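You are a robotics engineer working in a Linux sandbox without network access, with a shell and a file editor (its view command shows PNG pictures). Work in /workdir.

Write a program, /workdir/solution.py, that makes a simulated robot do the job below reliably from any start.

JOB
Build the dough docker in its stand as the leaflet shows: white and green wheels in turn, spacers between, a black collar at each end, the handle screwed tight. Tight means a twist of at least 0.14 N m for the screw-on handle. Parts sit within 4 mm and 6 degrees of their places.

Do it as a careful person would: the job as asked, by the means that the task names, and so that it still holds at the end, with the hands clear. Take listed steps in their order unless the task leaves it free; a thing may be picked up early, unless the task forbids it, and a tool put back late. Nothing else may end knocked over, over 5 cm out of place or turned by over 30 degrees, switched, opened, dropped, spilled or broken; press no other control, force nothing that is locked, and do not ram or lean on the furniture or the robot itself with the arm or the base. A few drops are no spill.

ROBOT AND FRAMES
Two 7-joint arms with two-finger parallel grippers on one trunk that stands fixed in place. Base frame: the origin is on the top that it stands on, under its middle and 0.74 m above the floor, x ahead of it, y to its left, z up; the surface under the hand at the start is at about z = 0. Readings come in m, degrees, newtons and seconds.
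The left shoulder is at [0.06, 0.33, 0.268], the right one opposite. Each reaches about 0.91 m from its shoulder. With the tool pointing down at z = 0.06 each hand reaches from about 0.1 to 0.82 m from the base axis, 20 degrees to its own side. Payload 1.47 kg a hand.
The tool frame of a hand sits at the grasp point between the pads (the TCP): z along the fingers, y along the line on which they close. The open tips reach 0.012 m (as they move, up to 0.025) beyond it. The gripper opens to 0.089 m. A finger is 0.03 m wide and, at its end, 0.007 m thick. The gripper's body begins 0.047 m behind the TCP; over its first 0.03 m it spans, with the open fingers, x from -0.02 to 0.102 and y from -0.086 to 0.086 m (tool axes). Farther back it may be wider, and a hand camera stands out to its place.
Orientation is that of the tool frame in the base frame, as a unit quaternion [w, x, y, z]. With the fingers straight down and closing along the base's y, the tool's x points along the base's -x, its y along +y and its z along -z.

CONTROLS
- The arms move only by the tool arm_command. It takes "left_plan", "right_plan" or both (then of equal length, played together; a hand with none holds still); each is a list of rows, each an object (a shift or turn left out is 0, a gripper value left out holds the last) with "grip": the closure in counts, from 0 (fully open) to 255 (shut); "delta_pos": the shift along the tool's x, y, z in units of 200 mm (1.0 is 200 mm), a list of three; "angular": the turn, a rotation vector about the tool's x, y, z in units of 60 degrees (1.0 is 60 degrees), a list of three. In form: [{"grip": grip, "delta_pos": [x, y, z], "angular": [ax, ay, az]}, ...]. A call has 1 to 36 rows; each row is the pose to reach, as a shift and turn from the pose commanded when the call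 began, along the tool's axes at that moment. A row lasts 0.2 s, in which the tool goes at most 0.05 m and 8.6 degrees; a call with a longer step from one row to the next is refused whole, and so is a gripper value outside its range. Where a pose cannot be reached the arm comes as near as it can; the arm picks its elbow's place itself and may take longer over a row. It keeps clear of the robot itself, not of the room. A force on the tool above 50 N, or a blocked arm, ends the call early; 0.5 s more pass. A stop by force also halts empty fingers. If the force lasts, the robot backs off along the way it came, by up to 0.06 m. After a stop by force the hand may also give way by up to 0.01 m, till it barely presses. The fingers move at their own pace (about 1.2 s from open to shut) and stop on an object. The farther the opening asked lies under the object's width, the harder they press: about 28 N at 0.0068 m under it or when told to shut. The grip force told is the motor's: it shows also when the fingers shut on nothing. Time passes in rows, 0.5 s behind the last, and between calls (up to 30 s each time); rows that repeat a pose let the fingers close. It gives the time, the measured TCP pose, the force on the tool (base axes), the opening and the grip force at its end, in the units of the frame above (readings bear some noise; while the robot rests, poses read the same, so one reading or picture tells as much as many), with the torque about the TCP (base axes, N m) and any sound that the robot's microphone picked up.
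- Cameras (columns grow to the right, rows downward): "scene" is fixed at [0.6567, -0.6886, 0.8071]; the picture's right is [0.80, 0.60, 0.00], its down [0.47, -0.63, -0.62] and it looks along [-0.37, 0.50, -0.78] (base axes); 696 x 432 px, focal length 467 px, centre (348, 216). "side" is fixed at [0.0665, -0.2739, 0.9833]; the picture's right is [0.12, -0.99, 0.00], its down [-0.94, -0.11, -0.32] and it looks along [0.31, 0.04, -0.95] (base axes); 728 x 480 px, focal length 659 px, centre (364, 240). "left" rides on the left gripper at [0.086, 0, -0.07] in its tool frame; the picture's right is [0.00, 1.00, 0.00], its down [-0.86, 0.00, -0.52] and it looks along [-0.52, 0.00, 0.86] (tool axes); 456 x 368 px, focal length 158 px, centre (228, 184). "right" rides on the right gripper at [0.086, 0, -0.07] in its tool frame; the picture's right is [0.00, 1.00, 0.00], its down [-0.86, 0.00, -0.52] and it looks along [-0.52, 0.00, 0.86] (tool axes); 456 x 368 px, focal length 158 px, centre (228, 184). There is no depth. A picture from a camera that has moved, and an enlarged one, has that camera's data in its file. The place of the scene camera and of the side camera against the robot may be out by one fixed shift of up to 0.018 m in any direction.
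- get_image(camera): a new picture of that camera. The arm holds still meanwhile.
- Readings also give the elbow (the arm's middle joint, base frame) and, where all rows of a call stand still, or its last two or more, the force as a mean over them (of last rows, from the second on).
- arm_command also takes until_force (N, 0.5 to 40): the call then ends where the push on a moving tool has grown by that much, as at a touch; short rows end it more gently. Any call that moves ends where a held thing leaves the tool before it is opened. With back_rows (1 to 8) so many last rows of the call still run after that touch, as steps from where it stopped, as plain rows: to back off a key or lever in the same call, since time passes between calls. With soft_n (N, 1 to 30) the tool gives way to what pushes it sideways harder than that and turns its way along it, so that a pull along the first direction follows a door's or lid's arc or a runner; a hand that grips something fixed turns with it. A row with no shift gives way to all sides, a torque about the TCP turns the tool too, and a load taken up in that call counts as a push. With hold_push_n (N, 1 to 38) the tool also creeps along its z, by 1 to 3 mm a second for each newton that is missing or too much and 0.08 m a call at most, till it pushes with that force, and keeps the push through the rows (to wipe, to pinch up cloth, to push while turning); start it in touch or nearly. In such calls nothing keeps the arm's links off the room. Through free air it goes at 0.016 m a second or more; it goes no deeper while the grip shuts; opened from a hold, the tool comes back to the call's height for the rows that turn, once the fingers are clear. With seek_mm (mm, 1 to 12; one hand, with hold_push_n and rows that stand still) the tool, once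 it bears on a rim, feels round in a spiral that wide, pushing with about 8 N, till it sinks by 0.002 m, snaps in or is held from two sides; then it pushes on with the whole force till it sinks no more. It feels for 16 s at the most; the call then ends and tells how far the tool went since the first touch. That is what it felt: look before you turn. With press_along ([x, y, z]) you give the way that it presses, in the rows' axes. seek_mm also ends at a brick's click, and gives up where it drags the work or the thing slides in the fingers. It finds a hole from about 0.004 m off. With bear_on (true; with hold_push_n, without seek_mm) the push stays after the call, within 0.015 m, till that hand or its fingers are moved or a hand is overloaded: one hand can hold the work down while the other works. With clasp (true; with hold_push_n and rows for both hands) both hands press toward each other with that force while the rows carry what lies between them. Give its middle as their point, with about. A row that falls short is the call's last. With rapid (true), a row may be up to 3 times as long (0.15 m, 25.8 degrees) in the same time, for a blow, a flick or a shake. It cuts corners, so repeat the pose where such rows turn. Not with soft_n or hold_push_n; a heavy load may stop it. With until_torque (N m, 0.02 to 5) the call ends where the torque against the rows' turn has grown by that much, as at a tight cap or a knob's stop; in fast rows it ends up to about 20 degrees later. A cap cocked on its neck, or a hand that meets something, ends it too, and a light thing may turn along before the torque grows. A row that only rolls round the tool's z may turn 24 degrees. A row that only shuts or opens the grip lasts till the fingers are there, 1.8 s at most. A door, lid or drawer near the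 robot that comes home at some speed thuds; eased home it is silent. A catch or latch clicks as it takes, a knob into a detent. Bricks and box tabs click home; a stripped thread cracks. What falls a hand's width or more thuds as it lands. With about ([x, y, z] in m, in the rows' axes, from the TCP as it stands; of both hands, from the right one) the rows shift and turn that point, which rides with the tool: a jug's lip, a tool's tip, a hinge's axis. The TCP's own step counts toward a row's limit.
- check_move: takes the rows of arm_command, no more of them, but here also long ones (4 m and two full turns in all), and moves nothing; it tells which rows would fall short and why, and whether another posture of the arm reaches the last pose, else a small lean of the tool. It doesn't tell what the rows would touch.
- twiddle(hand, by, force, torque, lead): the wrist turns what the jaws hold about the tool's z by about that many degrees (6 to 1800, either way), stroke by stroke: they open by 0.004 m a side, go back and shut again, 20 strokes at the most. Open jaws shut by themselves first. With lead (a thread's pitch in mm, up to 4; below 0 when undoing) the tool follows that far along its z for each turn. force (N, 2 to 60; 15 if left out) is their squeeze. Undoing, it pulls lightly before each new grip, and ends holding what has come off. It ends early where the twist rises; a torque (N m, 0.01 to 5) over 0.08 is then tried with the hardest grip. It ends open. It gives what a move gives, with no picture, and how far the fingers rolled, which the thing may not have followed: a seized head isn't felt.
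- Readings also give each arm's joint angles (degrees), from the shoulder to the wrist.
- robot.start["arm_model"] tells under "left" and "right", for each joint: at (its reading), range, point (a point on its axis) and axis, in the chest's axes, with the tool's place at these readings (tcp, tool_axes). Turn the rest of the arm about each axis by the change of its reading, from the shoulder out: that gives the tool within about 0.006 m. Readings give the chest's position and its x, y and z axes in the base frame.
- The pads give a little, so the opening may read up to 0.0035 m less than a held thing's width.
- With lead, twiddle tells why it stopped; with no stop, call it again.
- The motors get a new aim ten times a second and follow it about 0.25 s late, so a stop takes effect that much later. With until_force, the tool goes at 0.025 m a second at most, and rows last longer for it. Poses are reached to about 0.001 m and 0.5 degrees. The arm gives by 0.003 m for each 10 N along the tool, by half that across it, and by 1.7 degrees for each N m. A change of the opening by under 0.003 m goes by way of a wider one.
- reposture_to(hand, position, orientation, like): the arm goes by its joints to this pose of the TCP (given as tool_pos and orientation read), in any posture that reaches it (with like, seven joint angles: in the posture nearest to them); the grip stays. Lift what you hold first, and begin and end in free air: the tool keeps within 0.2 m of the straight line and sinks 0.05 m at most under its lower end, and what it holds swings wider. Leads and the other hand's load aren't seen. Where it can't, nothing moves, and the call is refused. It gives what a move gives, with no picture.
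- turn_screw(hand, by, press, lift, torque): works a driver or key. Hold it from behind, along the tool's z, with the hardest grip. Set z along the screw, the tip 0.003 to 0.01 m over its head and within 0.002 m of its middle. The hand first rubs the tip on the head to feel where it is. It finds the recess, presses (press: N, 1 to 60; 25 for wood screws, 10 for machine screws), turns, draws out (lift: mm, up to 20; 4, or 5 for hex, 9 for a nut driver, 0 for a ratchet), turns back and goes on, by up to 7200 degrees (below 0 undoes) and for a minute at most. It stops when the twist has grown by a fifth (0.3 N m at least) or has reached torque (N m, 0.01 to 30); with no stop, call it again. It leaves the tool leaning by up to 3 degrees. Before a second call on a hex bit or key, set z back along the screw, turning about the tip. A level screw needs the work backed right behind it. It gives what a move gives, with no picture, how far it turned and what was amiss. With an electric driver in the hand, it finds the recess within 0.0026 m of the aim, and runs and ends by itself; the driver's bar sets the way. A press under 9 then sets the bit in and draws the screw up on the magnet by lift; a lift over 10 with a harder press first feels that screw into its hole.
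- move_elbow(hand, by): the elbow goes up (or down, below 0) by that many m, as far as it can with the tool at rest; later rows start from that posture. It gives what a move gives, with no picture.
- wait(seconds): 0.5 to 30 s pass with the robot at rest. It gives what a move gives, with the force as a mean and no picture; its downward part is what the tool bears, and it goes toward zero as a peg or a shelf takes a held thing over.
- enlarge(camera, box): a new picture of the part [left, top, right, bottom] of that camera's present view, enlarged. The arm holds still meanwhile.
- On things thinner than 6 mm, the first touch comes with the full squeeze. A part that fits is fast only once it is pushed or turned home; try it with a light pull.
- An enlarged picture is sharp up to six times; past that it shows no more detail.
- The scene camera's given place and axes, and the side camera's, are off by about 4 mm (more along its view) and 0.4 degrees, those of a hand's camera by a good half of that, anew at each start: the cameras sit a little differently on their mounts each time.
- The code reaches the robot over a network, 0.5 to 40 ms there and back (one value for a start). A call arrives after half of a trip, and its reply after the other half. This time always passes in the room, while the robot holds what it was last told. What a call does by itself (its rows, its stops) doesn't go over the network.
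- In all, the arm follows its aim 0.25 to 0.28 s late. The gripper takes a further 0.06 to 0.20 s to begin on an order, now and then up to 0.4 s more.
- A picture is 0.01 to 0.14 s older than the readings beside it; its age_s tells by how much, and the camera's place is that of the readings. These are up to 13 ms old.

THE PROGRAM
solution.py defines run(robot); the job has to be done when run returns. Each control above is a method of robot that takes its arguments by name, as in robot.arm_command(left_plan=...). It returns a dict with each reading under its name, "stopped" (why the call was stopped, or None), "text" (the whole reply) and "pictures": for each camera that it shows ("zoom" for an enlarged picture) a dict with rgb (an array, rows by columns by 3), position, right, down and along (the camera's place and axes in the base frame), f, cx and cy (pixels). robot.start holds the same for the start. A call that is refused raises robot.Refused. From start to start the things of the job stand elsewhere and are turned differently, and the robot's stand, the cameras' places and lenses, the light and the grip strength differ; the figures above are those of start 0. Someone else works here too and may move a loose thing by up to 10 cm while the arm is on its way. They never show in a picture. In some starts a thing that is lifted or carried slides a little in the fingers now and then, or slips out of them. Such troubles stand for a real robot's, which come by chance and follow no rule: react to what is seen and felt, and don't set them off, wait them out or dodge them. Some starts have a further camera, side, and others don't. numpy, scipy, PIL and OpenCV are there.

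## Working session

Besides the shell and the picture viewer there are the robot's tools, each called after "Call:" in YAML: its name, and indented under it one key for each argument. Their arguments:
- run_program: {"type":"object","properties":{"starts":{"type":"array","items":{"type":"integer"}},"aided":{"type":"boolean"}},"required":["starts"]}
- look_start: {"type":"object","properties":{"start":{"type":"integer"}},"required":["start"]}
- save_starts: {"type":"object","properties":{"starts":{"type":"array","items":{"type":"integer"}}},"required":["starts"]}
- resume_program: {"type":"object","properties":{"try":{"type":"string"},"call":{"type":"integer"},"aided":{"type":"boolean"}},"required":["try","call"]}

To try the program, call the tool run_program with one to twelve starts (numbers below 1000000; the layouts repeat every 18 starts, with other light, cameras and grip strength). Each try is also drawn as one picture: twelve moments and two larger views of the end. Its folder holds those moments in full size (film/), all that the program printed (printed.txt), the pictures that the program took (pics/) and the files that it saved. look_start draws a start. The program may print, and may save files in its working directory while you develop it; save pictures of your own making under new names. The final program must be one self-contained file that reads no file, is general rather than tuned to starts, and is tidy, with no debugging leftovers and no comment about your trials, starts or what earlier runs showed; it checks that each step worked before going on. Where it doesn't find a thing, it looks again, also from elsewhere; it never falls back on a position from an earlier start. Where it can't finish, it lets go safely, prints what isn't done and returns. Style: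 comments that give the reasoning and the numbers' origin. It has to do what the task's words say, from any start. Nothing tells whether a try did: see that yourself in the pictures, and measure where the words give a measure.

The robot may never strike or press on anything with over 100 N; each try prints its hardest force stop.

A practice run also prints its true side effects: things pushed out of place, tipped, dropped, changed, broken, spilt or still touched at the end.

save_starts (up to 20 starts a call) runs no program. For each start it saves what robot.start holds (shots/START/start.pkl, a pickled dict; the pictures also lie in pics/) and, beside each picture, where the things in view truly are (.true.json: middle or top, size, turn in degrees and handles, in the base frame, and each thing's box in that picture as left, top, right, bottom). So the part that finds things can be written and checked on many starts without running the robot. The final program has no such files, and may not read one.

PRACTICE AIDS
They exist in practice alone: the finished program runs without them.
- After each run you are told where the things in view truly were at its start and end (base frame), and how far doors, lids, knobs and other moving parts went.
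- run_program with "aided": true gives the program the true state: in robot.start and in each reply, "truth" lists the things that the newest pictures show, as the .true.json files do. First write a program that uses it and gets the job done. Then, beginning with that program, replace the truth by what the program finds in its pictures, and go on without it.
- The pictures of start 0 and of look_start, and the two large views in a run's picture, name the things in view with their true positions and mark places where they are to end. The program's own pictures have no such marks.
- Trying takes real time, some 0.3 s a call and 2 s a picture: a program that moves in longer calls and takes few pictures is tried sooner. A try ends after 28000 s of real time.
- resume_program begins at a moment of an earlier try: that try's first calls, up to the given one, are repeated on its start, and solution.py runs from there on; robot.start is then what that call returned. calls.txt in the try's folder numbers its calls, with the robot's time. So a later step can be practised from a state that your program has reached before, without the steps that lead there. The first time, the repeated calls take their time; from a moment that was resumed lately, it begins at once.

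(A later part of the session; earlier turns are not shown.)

View /workdir/tmp/m.png

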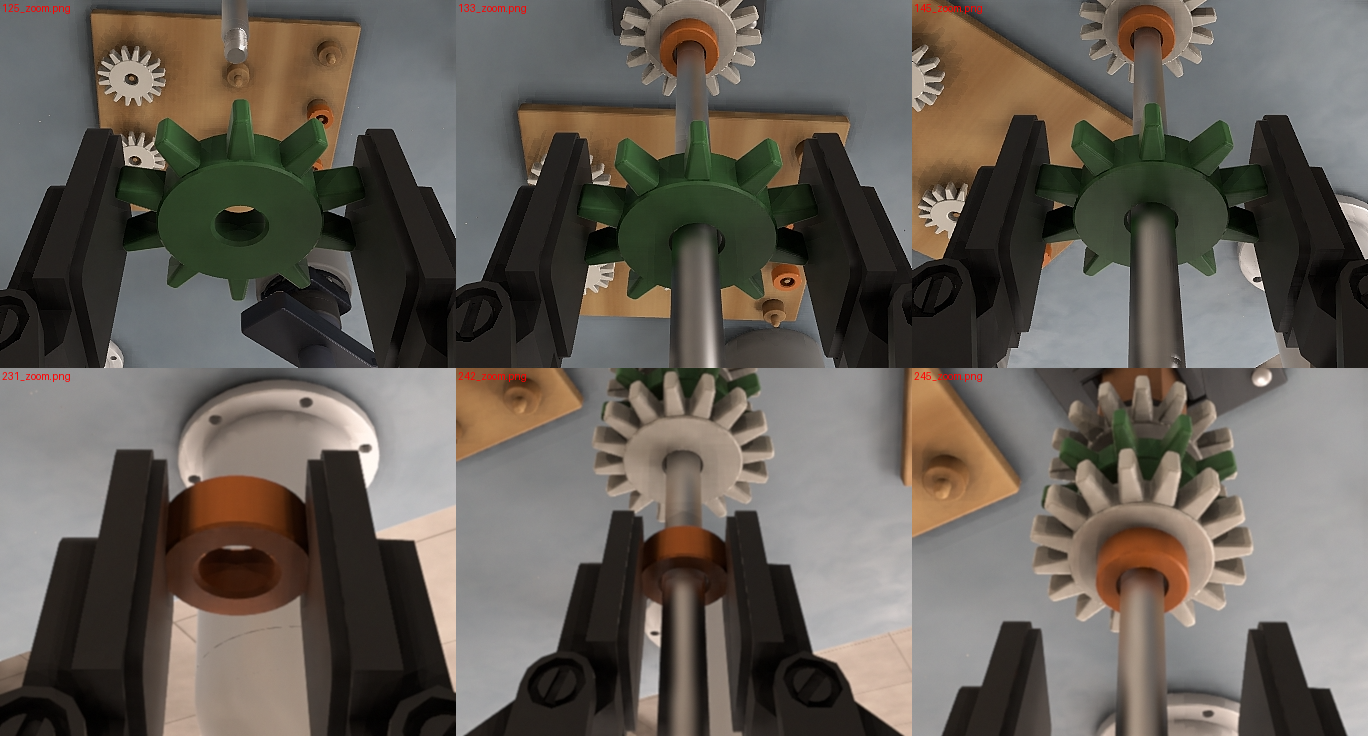

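Call:
run_program:
  starts: [189,190,191,192,193,194,195,196,197]

```text
start 189: the program ran to its end; ended at 646 s after 491 calls; force stops 0; side effects: none; picture: runs/047_start189/film.png
truly, at the start (base frame, m): end collar middle [0.11, -0.035, 0.025], turned -151.0 degrees; fine pin wheel middle [0.504, 0.171, 0.025], turned -136.0 degrees; spacer middle [0.161, -0.007, 0.025], turned -137.0 degrees; coarse pin wheel middle [0.318, -0.104, 0.025], turned -130.0 degrees; spacer middle [0.212, 0.021, 0.025], turned -123.0 degrees; fine pin wheel middle [0.434, 0.12, 0.025], turned -108.0 degrees; spacer middle [0.263, 0.049, 0.025], turned -109.0 degrees; coarse pin wheel middle [0.2, -0.069, 0.025], turned -102.0 degrees; spacer middle [0.412, 0.302, 0.025], turned -87.0 degrees; fine pin wheel middle [0.452, 0.241, 0.025], turned -80.0 degrees; spacer middle [0.365, 0.268, 0.025], turned -73.0 degrees; coarse pin wheel middle [0.276, -0.027, 0.025], turned -74.0 degrees; spacer middle [0.318, 0.233, 0.025], turned -59.0 degrees; fine pin wheel middle [0.382, 0.189, 0.025], turned -52.0 degrees; end collar middle [0.458, 0.337, 0.025], turned -45.0 degrees; screw-on handle middle [0.242, -0.146, 0.058], turned -151.0 degrees
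truly, at the end (base frame, m): end collar middle [0.304, 0.12, 0.218], turned -151.0 degrees; fine pin wheel middle [0.304, 0.12, 0.208], turned -137.0 degrees; spacer middle [0.304, 0.12, 0.179], turned -142.0 degrees; coarse pin wheel middle [0.304, 0.12, 0.189], turned -103.0 degrees; spacer middle [0.304, 0.12, 0.142], turned -138.0 degrees; fine pin wheel middle [0.304, 0.12, 0.17], turned -117.0 degrees; spacer middle [0.304, 0.12, 0.104], turned -121.0 degrees; coarse pin wheel middle [0.304, 0.12, 0.151], turned -101.0 degrees; spacer middle [0.304, 0.121, 0.198], turned -69.0 degrees; fine pin wheel middle [0.304, 0.12, 0.132], turned -95.0 degrees; spacer middle [0.304, 0.121, 0.161], turned -71.0 degrees; coarse pin wheel middle [0.304, 0.12, 0.114], turned -100.0 degrees; spacer middle [0.304, 0.12, 0.123], turned -83.0 degrees; fine pin wheel middle [0.304, 0.12, 0.095], turned -102.0 degrees; end collar middle [0.304, 0.12, 0.085], turned -47.0 degrees; screw-on handle middle [0.304, 0.12, 0.264], turned -134.0 degrees
Done: the docker is built and its handle is tight.

start 190: the program ran to its end; ended at 617 s after 445 calls; force stops 0; side effects: none; picture: runs/047_start190/film.png
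truly, at the start (base frame, m): end collar middle [0.137, -0.013, 0.025], turned -143.0 degrees; fine pin wheel middle [0.596, 0.167, 0.025], turned -132.0 degrees; spacer middle [0.184, 0.022, 0.025], turned -129.0 degrees; coarse pin wheel middle [0.352, -0.053, 0.025], turned -122.0 degrees; spacer middle [0.23, 0.056, 0.025], turned -115.0 degrees; fine pin wheel middle [0.53, 0.111, 0.025], turned -104.0 degrees; spacer middle [0.277, 0.091, 0.025], turned -101.0 degrees; coarse pin wheel middle [0.23, -0.035, 0.025], turned -94.0 degrees; spacer middle [0.495, 0.292, 0.025], turned -83.0 degrees; fine pin wheel middle [0.539, 0.234, 0.025], turned -76.0 degrees; spacer middle [0.451, 0.254, 0.025], turned -69.0 degrees; coarse pin wheel middle [0.3, 0.017, 0.025], turned -66.0 degrees; spacer middle [0.407, 0.216, 0.025], turned -55.0 degrees; fine pin wheel middle [0.473, 0.177, 0.025], turned -48.0 degrees; end collar middle [0.539, 0.329, 0.025], turned -41.0 degrees; screw-on handle middle [0.282, -0.104, 0.058], turned -143.0 degrees
truly, at the end (base frame, m): end collar middle [0.34, 0.156, 0.218], turned -148.0 degrees; fine pin wheel middle [0.34, 0.156, 0.208], turned -137.0 degrees; spacer middle [0.339, 0.155, 0.179], turned -130.0 degrees; coarse pin wheel middle [0.339, 0.156, 0.151], turned -137.0 degrees; spacer middle [0.34, 0.156, 0.142], turned -125.0 degrees; fine pin wheel middle [0.339, 0.156, 0.17], turned -115.0 degrees; spacer middle [0.34, 0.156, 0.104], turned -141.0 degrees; coarse pin wheel middle [0.339, 0.155, 0.189], turned -66.0 degrees; spacer middle [0.339, 0.155, 0.198], turned -86.0 degrees; fine pin wheel middle [0.34, 0.156, 0.132], turned -92.0 degrees; spacer middle [0.339, 0.156, 0.161], turned -70.0 degrees; coarse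 pin wheel middle [0.339, 0.155, 0.114], turned -65.0 degrees; spacer middle [0.34, 0.156, 0.123], turned -67.0 degrees; fine pin wheel middle [0.34, 0.155, 0.095], turned -49.0 degrees; end collar middle [0.339, 0.155, 0.085], turned -53.0 degrees; screw-on handle middle [0.339, 0.156, 0.264], turned -125.0 degrees
Done: the docker is built and its handle is tight.

start 191: the program ran to its end; ended at 649 s after 484 calls; force stops 0; side effects: none; picture: runs/047_start191/film.png
truly, at the start (base frame, m): end collar middle [0.135, -0.072, 0.025], turned -124.0 degrees; fine pin wheel middle [0.568, 0.27, 0.025], turned -132.0 degrees; spacer middle [0.168, -0.024, 0.025], turned -110.0 degrees; coarse pin wheel middle [0.351, -0.039, 0.025], turned -103.0 degrees; spacer middle [0.2, 0.024, 0.025], turned -96.0 degrees; fine pin wheel middle [0.502, 0.212, 0.025], turned -104.0 degrees; spacer middle [0.233, 0.072, 0.025], turned -82.0 degrees; coarse pin wheel middle [0.23, -0.062, 0.025], turned -75.0 degrees; spacer middle [0.465, 0.392, 0.025], turned -83.0 degrees; fine pin wheel middle [0.51, 0.335, 0.025], turned -76.0 degrees; spacer middle [0.421, 0.354, 0.025], turned -69.0 degrees; coarse pin wheel middle [0.279, 0.01, 0.025], turned -47.0 degrees; spacer middle [0.378, 0.316, 0.025], turned -55.0 degrees; fine pin wheel middle [0.445, 0.277, 0.025], turned -48.0 degrees; end collar middle [0.508, 0.431, 0.025], turned -41.0 degrees; screw-on handle middle [0.302, -0.111, 0.058], turned -124.0 degrees
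truly, at the end (base frame, m): end collar middle [0.339, 0.156, 0.218], turned -125.0 degrees; fine pin wheel middle [0.339, 0.156, 0.208], turned -139.0 degrees; spacer middle [0.339, 0.156, 0.179], turned -115.0 degrees; coarse pin wheel middle [0.339, 0.156, 0.151], turned -104.0 degrees; spacer middle [0.339, 0.156, 0.142], turned -103.0 degrees; fine pin wheel middle [0.34, 0.156, 0.132], turned -117.0 degrees; spacer middle [0.339, 0.155, 0.104], turned -83.0 degrees; coarse pin wheel middle [0.339, 0.156, 0.189], turned -66.0 degrees; spacer middle [0.339, 0.156, 0.198], turned -60.0 degrees; fine pin wheel middle [0.339, 0.156, 0.17], turned -71.0 degrees; spacer middle [0.339, 0.156, 0.161], turned -69.0 degrees; coarse pin wheel middle [0.34, 0.156, 0.114], turned -62.0 degrees; spacer middle [0.34, 0.156, 0.123], turned -47.0 degrees; fine pin wheel middle [0.34, 0.156, 0.095], turned -52.0 degrees; end collar middle [0.339, 0.155, 0.085], turned -40.0 degrees; screw-on handle middle [0.339, 0.156, 0.264], turned -126.0 degrees
Done: the docker is built and its handle is tight.

start 192: the program ran to its end; ended at 621 s after 450 calls; force stops 0; side effects: none; picture: runs/047_start192/film.png
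truly, at the start (base frame, m): end collar middle [0.446, -0.449, 0.025], turned -74.0 degrees; fine pin wheel middle [0.229, 0.019, 0.025], turned -35.0 degrees; spacer middle [0.431, -0.393, 0.025], turned -60.0 degrees; coarse pin wheel middle [0.561, -0.262, 0.025], turned -53.0 degrees; spacer middle [0.415, -0.337, 0.025], turned -46.0 degrees; fine pin wheel middle [0.294, -0.04, 0.025], turned -7.0 degrees; spacer middle [0.4, -0.281, 0.025], turned -32.0 degrees; coarse pin wheel middle [0.5, -0.369, 0.025], turned -25.0 degrees; spacer middle [0.119, -0.097, 0.025], turned 14.0 degrees; fine pin wheel middle [0.171, -0.046, 0.025], turned 21.0 degrees; spacer middle [0.161, -0.136, 0.025], turned 28.0 degrees; coarse pin wheel middle [0.477, -0.286, 0.025], turned 3.0 degrees; spacer middle [0.204, -0.175, 0.025], turned 42.0 degrees; fine pin wheel middle [0.235, -0.104, 0.025], turned 49.0 degrees; end collar middle [0.076, -0.058, 0.025], turned 56.0 degrees; screw-on handle middle [0.584, -0.346, 0.058], turned -74.0 degrees
truly, at the end (base frame, m): end collar middle [0.339, -0.226, 0.085], turned -77.0 degrees; fine pin wheel middle [0.339, -0.226, 0.208], turned -48.0 degrees; spacer middle [0.339, -0.226, 0.142], turned -64.0 degrees; coarse pin wheel middle [0.339, -0.226, 0.189], turned -47.0 degrees; spacer middle [0.339, -0.226, 0.123], turned -38.0 degrees; fine pin wheel middle [0.34, -0.226, 0.132], turned -2.0 degrees; spacer middle [0.34, -0.227, 0.104], turned -25.0 degrees; coarse pin wheel middle [0.34, -0.226, 0.151], turned -12.0 degrees; spacer middle [0.34, -0.226, 0.198], turned 11.0 degrees; fine pin wheel middle [0.34, -0.226, 0.17], turned 20.0 degrees; spacer middle [0.339, -0.226, 0.161], turned 23.0 degrees; coarse pin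 wheel middle [0.339, -0.226, 0.114], turned -11.0 degrees; spacer middle [0.34, -0.226, 0.179], turned 33.0 degrees; fine pin wheel middle [0.34, -0.226, 0.095], turned 45.0 degrees; end collar middle [0.339, -0.226, 0.218], turned 56.0 degrees; screw-on handle middle [0.34, -0.226, 0.264], turned -73.0 degrees
Done: the docker is built and its handle is tight.

start 193: the program ran to its end; ended at 649 s after 504 calls; force stops 0; side effects: none; picture: runs/047_start193/film.png
truly, at the start (base frame, m): end collar middle [0.518, -0.478, 0.025], turned -25.0 degrees; fine pin wheel middle [0.247, -0.054, 0.025], turned -53.0 degrees; spacer middle [0.466, -0.453, 0.025], turned -11.0 degrees; coarse pin wheel middle [0.45, -0.27, 0.025], turned -4.0 degrees; spacer middle [0.413, -0.429, 0.025], turned 3.0 degrees; fine pin wheel middle [0.29, -0.13, 0.025], turned -25.0 degrees; spacer middle [0.36, -0.405, 0.025], turned 17.0 degrees; coarse pin wheel middle [0.493, -0.385, 0.025], turned 24.0 degrees; spacer middle [0.106, -0.131, 0.025], turned -4.0 degrees; fine pin wheel middle [0.171, -0.098, 0.025], turned 3.0 degrees; spacer middle [0.135, -0.181, 0.025], turned 10.0 degrees; coarse pin wheel middle [0.414, -0.349, 0.025], turned 52.0 degrees; spacer middle [0.164, -0.231, 0.025], turned 24.0 degrees; fine pin wheel middle [0.215, -0.173, 0.025], turned 31.0 degrees; end collar middle [0.077, -0.081, 0.025], turned 38.0 degrees; screw-on handle middle [0.529, -0.306, 0.058], turned -25.0 degrees
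truly, at the end (base frame, m): end collar middle [0.34, -0.226, 0.218], turned -33.0 degrees; fine pin wheel middle [0.34, -0.226, 0.208], turned -49.0 degrees; spacer middle [0.34, -0.226, 0.198], turned -4.0 degrees; coarse pin wheel middle [0.34, -0.226, 0.114], turned -56.0 degrees; spacer middle [0.34, -0.226, 0.142], turned 2.0 degrees; fine pin wheel middle [0.34, -0.226, 0.095], turned -48.0 degrees; spacer middle [0.34, -0.226, 0.161], turned 4.0 degrees; coarse pin wheel middle [0.34, -0.226, 0.189], turned 58.0 degrees; spacer middle [0.339, -0.226, 0.179], turned -2.0 degrees; fine pin wheel middle [0.34, -0.227, 0.17], turned -3.0 degrees; spacer middle [0.34, -0.227, 0.123], turned -18.0 degrees; coarse pin wheel middle [0.34, -0.226, 0.151], turned 60.0 degrees; spacer middle [0.34, -0.226, 0.104], turned 25.0 degrees; fine pin wheel middle [0.34, -0.226, 0.132], turned 16.0 degrees; end collar middle [0.34, -0.227, 0.085], turned 43.0 degrees; screw-on handle middle [0.34, -0.226, 0.264], turned 17.0 degrees
Done: the docker is built and its handle is tight.

start 194: the program ran to its end; ended at 659 s after 500 calls; force stops 0; side effects: none; picture: runs/047_start194/film.png
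truly, at the start (base frame, m): end collar middle [0.13, -0.031, 0.025], turned -143.0 degrees; fine pin wheel middle [0.448, 0.307, 0.025], turned -128.0 degrees; spacer middle [0.176, 0.004, 0.025], turned -129.0 degrees; coarse pin wheel middle [0.345, -0.068, 0.025], turned -122.0 degrees; spacer middle [0.222, 0.039, 0.025], turned -115.0 degrees; fine pin wheel middle [0.386, 0.246, 0.025], turned -100.0 degrees; spacer middle [0.269, 0.074, 0.025], turned -101.0 degrees; coarse pin wheel middle [0.223, -0.052, 0.025], turned -94.0 degrees; spacer middle [0.338, 0.423, 0.025], turned -79.0 degrees; fine pin wheel middle [0.387, 0.369, 0.025], turned -72.0 degrees; spacer middle [0.297, 0.382, 0.025], turned -65.0 degrees; coarse pin wheel middle [0.293, 0.001, 0.025], turned -66.0 degrees; spacer middle [0.256, 0.342, 0.025], turned -51.0 degrees; fine pin wheel middle [0.325, 0.307, 0.025], turned -44.0 degrees; end collar middle [0.379, 0.464, 0.025], turned -37.0 degrees; screw-on handle middle [0.276, -0.121, 0.058], turned -143.0 degrees
truly, at the end (base frame, m): end collar middle [0.339, 0.155, 0.085], turned -149.0 degrees; fine pin wheel middle [0.339, 0.155, 0.17], turned -139.0 degrees; spacer middle [0.339, 0.156, 0.161], turned -139.0 degrees; coarse pin wheel middle [0.34, 0.156, 0.151], turned -139.0 degrees; spacer middle [0.34, 0.155, 0.123], turned -108.0 degrees; fine pin wheel middle [0.339, 0.155, 0.095], turned -117.0 degrees; spacer middle [0.339, 0.156, 0.104], turned -143.0 degrees; coarse pin wheel middle [0.34, 0.155, 0.189], turned -67.0 degrees; spacer middle [0.339, 0.156, 0.198], turned -85.0 degrees; fine pin wheel middle [0.339, 0.156, 0.208], turned -70.0 degrees; spacer middle [0.339, 0.156, 0.179], turned -65.0 degrees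; coarse pin wheel middle [0.339, 0.156, 0.114], turned -68.0 degrees; spacer middle [0.34, 0.156, 0.142], turned -50.0 degrees; fine pin wheel middle [0.34, 0.156, 0.132], turned -49.0 degrees; end collar middle [0.339, 0.156, 0.218], turned -42.0 degrees; screw-on handle middle [0.339, 0.156, 0.264], turned -125.0 degrees
Done: the docker is built and its handle is tight.

start 195: the program ran to its end; ended at 653 s after 490 calls; force stops 0; side effects: none; picture: runs/047_start195/film.png
truly, at the start (base frame, m): end collar middle [0.416, -0.497, 0.025], turned -71.0 degrees; fine pin wheel middle [0.196, -0.065, 0.025], turned -26.0 degrees; spacer middle [0.397, -0.442, 0.025], turned -57.0 degrees; coarse pin wheel middle [0.519, -0.305, 0.025], turned -50.0 degrees; spacer middle [0.378, -0.387, 0.025], turned -43.0 degrees; fine pin wheel middle [0.269, -0.113, 0.025], turned 2.0 degrees; spacer middle [0.36, -0.333, 0.025], turned -29.0 degrees; coarse pin wheel middle [0.465, -0.415, 0.025], turned -22.0 degrees; spacer middle [0.105, -0.196, 0.025], turned 23.0 degrees; fine pin wheel middle [0.148, -0.137, 0.025], turned 30.0 degrees; spacer middle [0.153, -0.228, 0.025], turned 37.0 degrees; coarse pin wheel middle [0.437, -0.333, 0.025], turned 6.0 degrees; spacer middle [0.201, -0.26, 0.025], turned 51.0 degrees; fine pin wheel middle [0.221, -0.185, 0.025], turned 58.0 degrees; end collar middle [0.056, -0.164, 0.025], turned 65.0 degrees; screw-on handle middle [0.547, -0.387, 0.058], turned -71.0 degrees
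truly, at the end (base frame, m): end collar middle [0.339, -0.226, 0.085], turned -86.0 degrees; fine pin wheel middle [0.339, -0.226, 0.208], turned -24.0 degrees; spacer middle [0.34, -0.226, 0.198], turned -52.0 degrees; coarse pin wheel middle [0.339, -0.226, 0.151], turned -46.0 degrees; spacer middle [0.339, -0.226, 0.142], turned -52.0 degrees; fine pin wheel middle [0.339, -0.226, 0.132], turned -1.0 degrees; spacer middle [0.339, -0.226, 0.104], turned -16.0 degrees; coarse pin wheel middle [0.34, -0.226, 0.189], turned -12.0 degrees; spacer middle [0.339, -0.226, 0.179], turned 47.0 degrees; fine pin wheel middle [0.339, -0.226, 0.17], turned 21.0 degrees; spacer middle [0.34, -0.226, 0.161], turned 32.0 degrees; coarse pin wheel middle [0.339, -0.226, 0.114], turned -12.0 degrees; spacer middle [0.34, -0.226, 0.123], turned 36.0 degrees; fine pin wheel middle [0.34, -0.227, 0.095], turned 63.0 degrees; end collar middle [0.339, -0.226, 0.218], turned 59.0 degrees; screw-on handle middle [0.339, -0.226, 0.264], turned -73.0 degrees
Done: the docker is built and its handle is tight.

start 196: the program ran to its end; ended at 619 s after 455 calls; force stops 0; side effects: none; picture: runs/047_start196/film.png
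truly, at the start (base frame, m): end collar middle [0.441, -0.549, 0.025], turned -27.0 degrees; fine pin wheel middle [0.235, -0.02, 0.025], turned -37.0 degrees; spacer middle [0.389, -0.523, 0.025], turned -13.0 degrees; coarse pin wheel middle [0.38, -0.339, 0.025], turned -6.0 degrees; spacer middle [0.338, -0.497, 0.025], turned 1.0 degrees; fine pin wheel middle [0.297, -0.081, 0.025], turned -9.0 degrees; spacer middle [0.286, -0.471, 0.025], turned 15.0 degrees; coarse pin wheel middle [0.419, -0.456, 0.025], turned 22.0 degrees; spacer middle [0.121, -0.132, 0.025], turned 12.0 degrees; fine pin wheel middle [0.174, -0.083, 0.025], turned 19.0 degrees; spacer middle [0.162, -0.173, 0.025], turned 26.0 degrees; coarse pin wheel middle [0.341, -0.417, 0.025], turned 50.0 degrees; spacer middle [0.204, -0.213, 0.025], turned 40.0 degrees; fine pin wheel middle [0.237, -0.143, 0.025], turned 47.0 degrees; end collar middle [0.079, -0.092, 0.025], turned 54.0 degrees; screw-on handle middle [0.458, -0.378, 0.058], turned -27.0 degrees
truly, at the end (base frame, m): end collar middle [0.34, -0.226, 0.218], turned -25.0 degrees; fine pin wheel middle [0.34, -0.226, 0.208], turned -47.0 degrees; spacer middle [0.34, -0.226, 0.198], turned -13.0 degrees; coarse pin wheel middle [0.34, -0.226, 0.114], turned -12.0 degrees; spacer middle [0.34, -0.226, 0.179], turned 1.0 degrees; fine pin wheel middle [0.339, -0.226, 0.132], turned -3.0 degrees; spacer middle [0.339, -0.226, 0.161], turned -1.0 degrees; coarse pin wheel middle [0.34, -0.226, 0.189], turned 61.0 degrees; spacer middle [0.34, -0.226, 0.142], turned -3.0 degrees; fine pin wheel middle [0.339, -0.226, 0.17], turned 20.0 degrees; spacer middle [0.34, -0.226, 0.123], turned 21.0 degrees; coarse pin wheel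 middle [0.34, -0.226, 0.151], turned 60.0 degrees; spacer middle [0.34, -0.226, 0.104], turned 40.0 degrees; fine pin wheel middle [0.339, -0.226, 0.095], turned 39.0 degrees; end collar middle [0.339, -0.226, 0.085], turned 42.0 degrees; screw-on handle middle [0.339, -0.226, 0.264], turned 17.0 degrees
Done: the docker is built and its handle is tight.

start 197: the program ran to its end; ended at 608 s after 430 calls; force stops 0; side effects: none; picture: runs/047_start197/film.png
truly, at the start (base frame, m): end collar middle [0.174, -0.02, 0.025], turned -81.0 degrees; fine pin wheel middle [0.369, 0.495, 0.025], turned -89.0 degrees; spacer middle [0.165, 0.037, 0.025], turned -67.0 degrees; coarse pin wheel middle [0.309, 0.152, 0.025], turned -60.0 degrees; spacer middle [0.156, 0.094, 0.025], turned -53.0 degrees; fine pin wheel middle [0.36, 0.409, 0.025], turned -61.0 degrees; spacer middle [0.147, 0.152, 0.025], turned -39.0 degrees; coarse pin wheel middle [0.237, 0.052, 0.025], turned -32.0 degrees; spacer middle [0.21, 0.516, 0.025], turned -40.0 degrees; fine pin wheel middle [0.282, 0.504, 0.025], turned -33.0 degrees; spacer middle [0.204, 0.458, 0.025], turned -26.0 degrees; coarse pin wheel middle [0.223, 0.138, 0.025], turned -4.0 degrees; spacer middle [0.198, 0.401, 0.025], turned -12.0 degrees; fine pin wheel middle [0.273, 0.418, 0.025], turned -5.0 degrees; end collar middle [0.216, 0.574, 0.025], turned 2.0 degrees; screw-on handle middle [0.323, 0.066, 0.058], turned -81.0 degrees
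truly, at the end (base frame, m): end collar middle [0.33, 0.25, 0.085], turned -91.0 degrees; fine pin wheel middle [0.33, 0.25, 0.17], turned -93.0 degrees; spacer middle [0.33, 0.25, 0.179], turned -72.0 degrees; coarse pin wheel middle [0.331, 0.25, 0.114], turned -128.0 degrees; spacer middle [0.33, 0.25, 0.142], turned -54.0 degrees; fine pin wheel middle [0.33, 0.25, 0.095], turned -39.0 degrees; spacer middle [0.33, 0.249, 0.123], turned -22.0 degrees; coarse pin wheel middle [0.33, 0.25, 0.189], turned -21.0 degrees; spacer middle [0.33, 0.25, 0.198], turned -42.0 degrees; fine pin wheel middle [0.33, 0.25, 0.208], turned -48.0 degrees; spacer middle [0.33, 0.25, 0.161], turned -31.0 degrees; coarse pin wheel middle [0.33, 0.25, 0.151], turned 16.0 degrees; spacer middle [0.33, 0.25, 0.104], turned 11.0 degrees; fine pin wheel middle [0.33, 0.25, 0.132], turned -5.0 degrees; end collar middle [0.33, 0.25, 0.218], turned 11.0 degrees; screw-on handle middle [0.33, 0.25, 0.264], turned -109.0 degrees
Done: the docker is built and its handle is tight.
```

```bash
cd /workdir && cat src_046/{a_base,b_arm,c_find,d_fit,e_bench,f_job}.py | cmp - solution.py && echo "same build as ran"; grep -n "open(\|pickle\|truth\|development\|TODO\|/workdir" solution.py; grep -n "print(" solution.py; awk 'length>120' solution.py | wc -l; cat runs/04[67]*/printed.txt | sort | uniq -c; python3 - <<'EOF'
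import glob
from PIL import Image, ImageDraw
fs=sorted(glob.glob('/workdir/runs/04[67]_start*/film.png'))
W,H,n=320,200,6
M=Image.new('RGB',(W*n,H*3))
for k,f in enumerate(fs):
    i=Image.open(f).convert('RGB').crop((960,400,1280,600)); ImageDraw.Draw(i).text((270,2),f.split('start')[1][:3],fill=(255,0,0)); M.paste(i,(k%n*W,k//n*H))
M.save('/workdir/tmp/m.png')
EOF
```

```text
same build as ran
1332:                print(f"Trying again: {trouble}.")
1360:        print("Done: the docker is built and its handle is tight.")
1362:        print(f"Not done: {trouble}. Still to be fitted: {', '.join(job.to_do)}.")
0
     18 Done: the docker is built and its handle is tight.
      1 Trying again: the green is not round the axle.
      1 Trying again: the spacer landed on the axle's rim.
```

View /workdir/tmp/m.png

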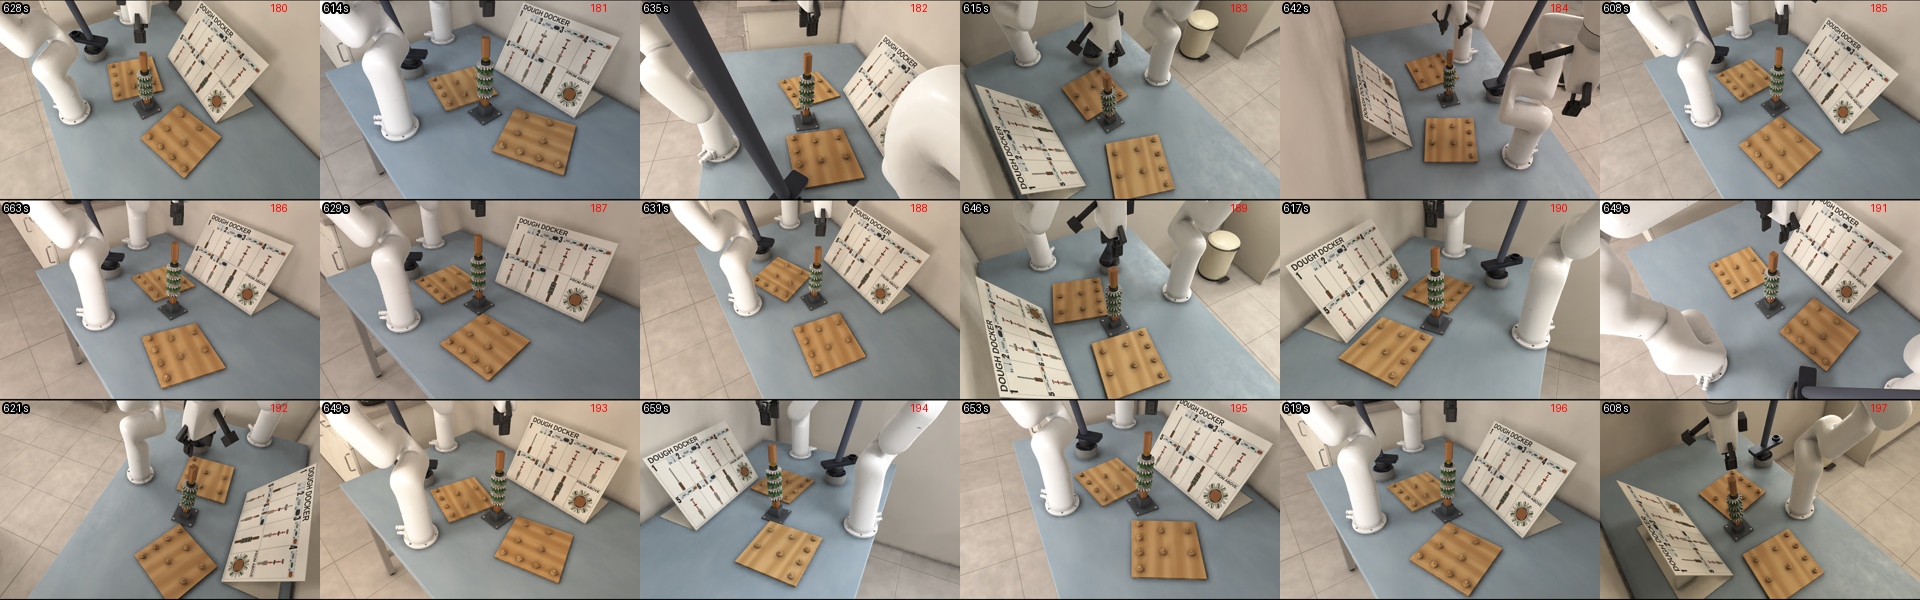

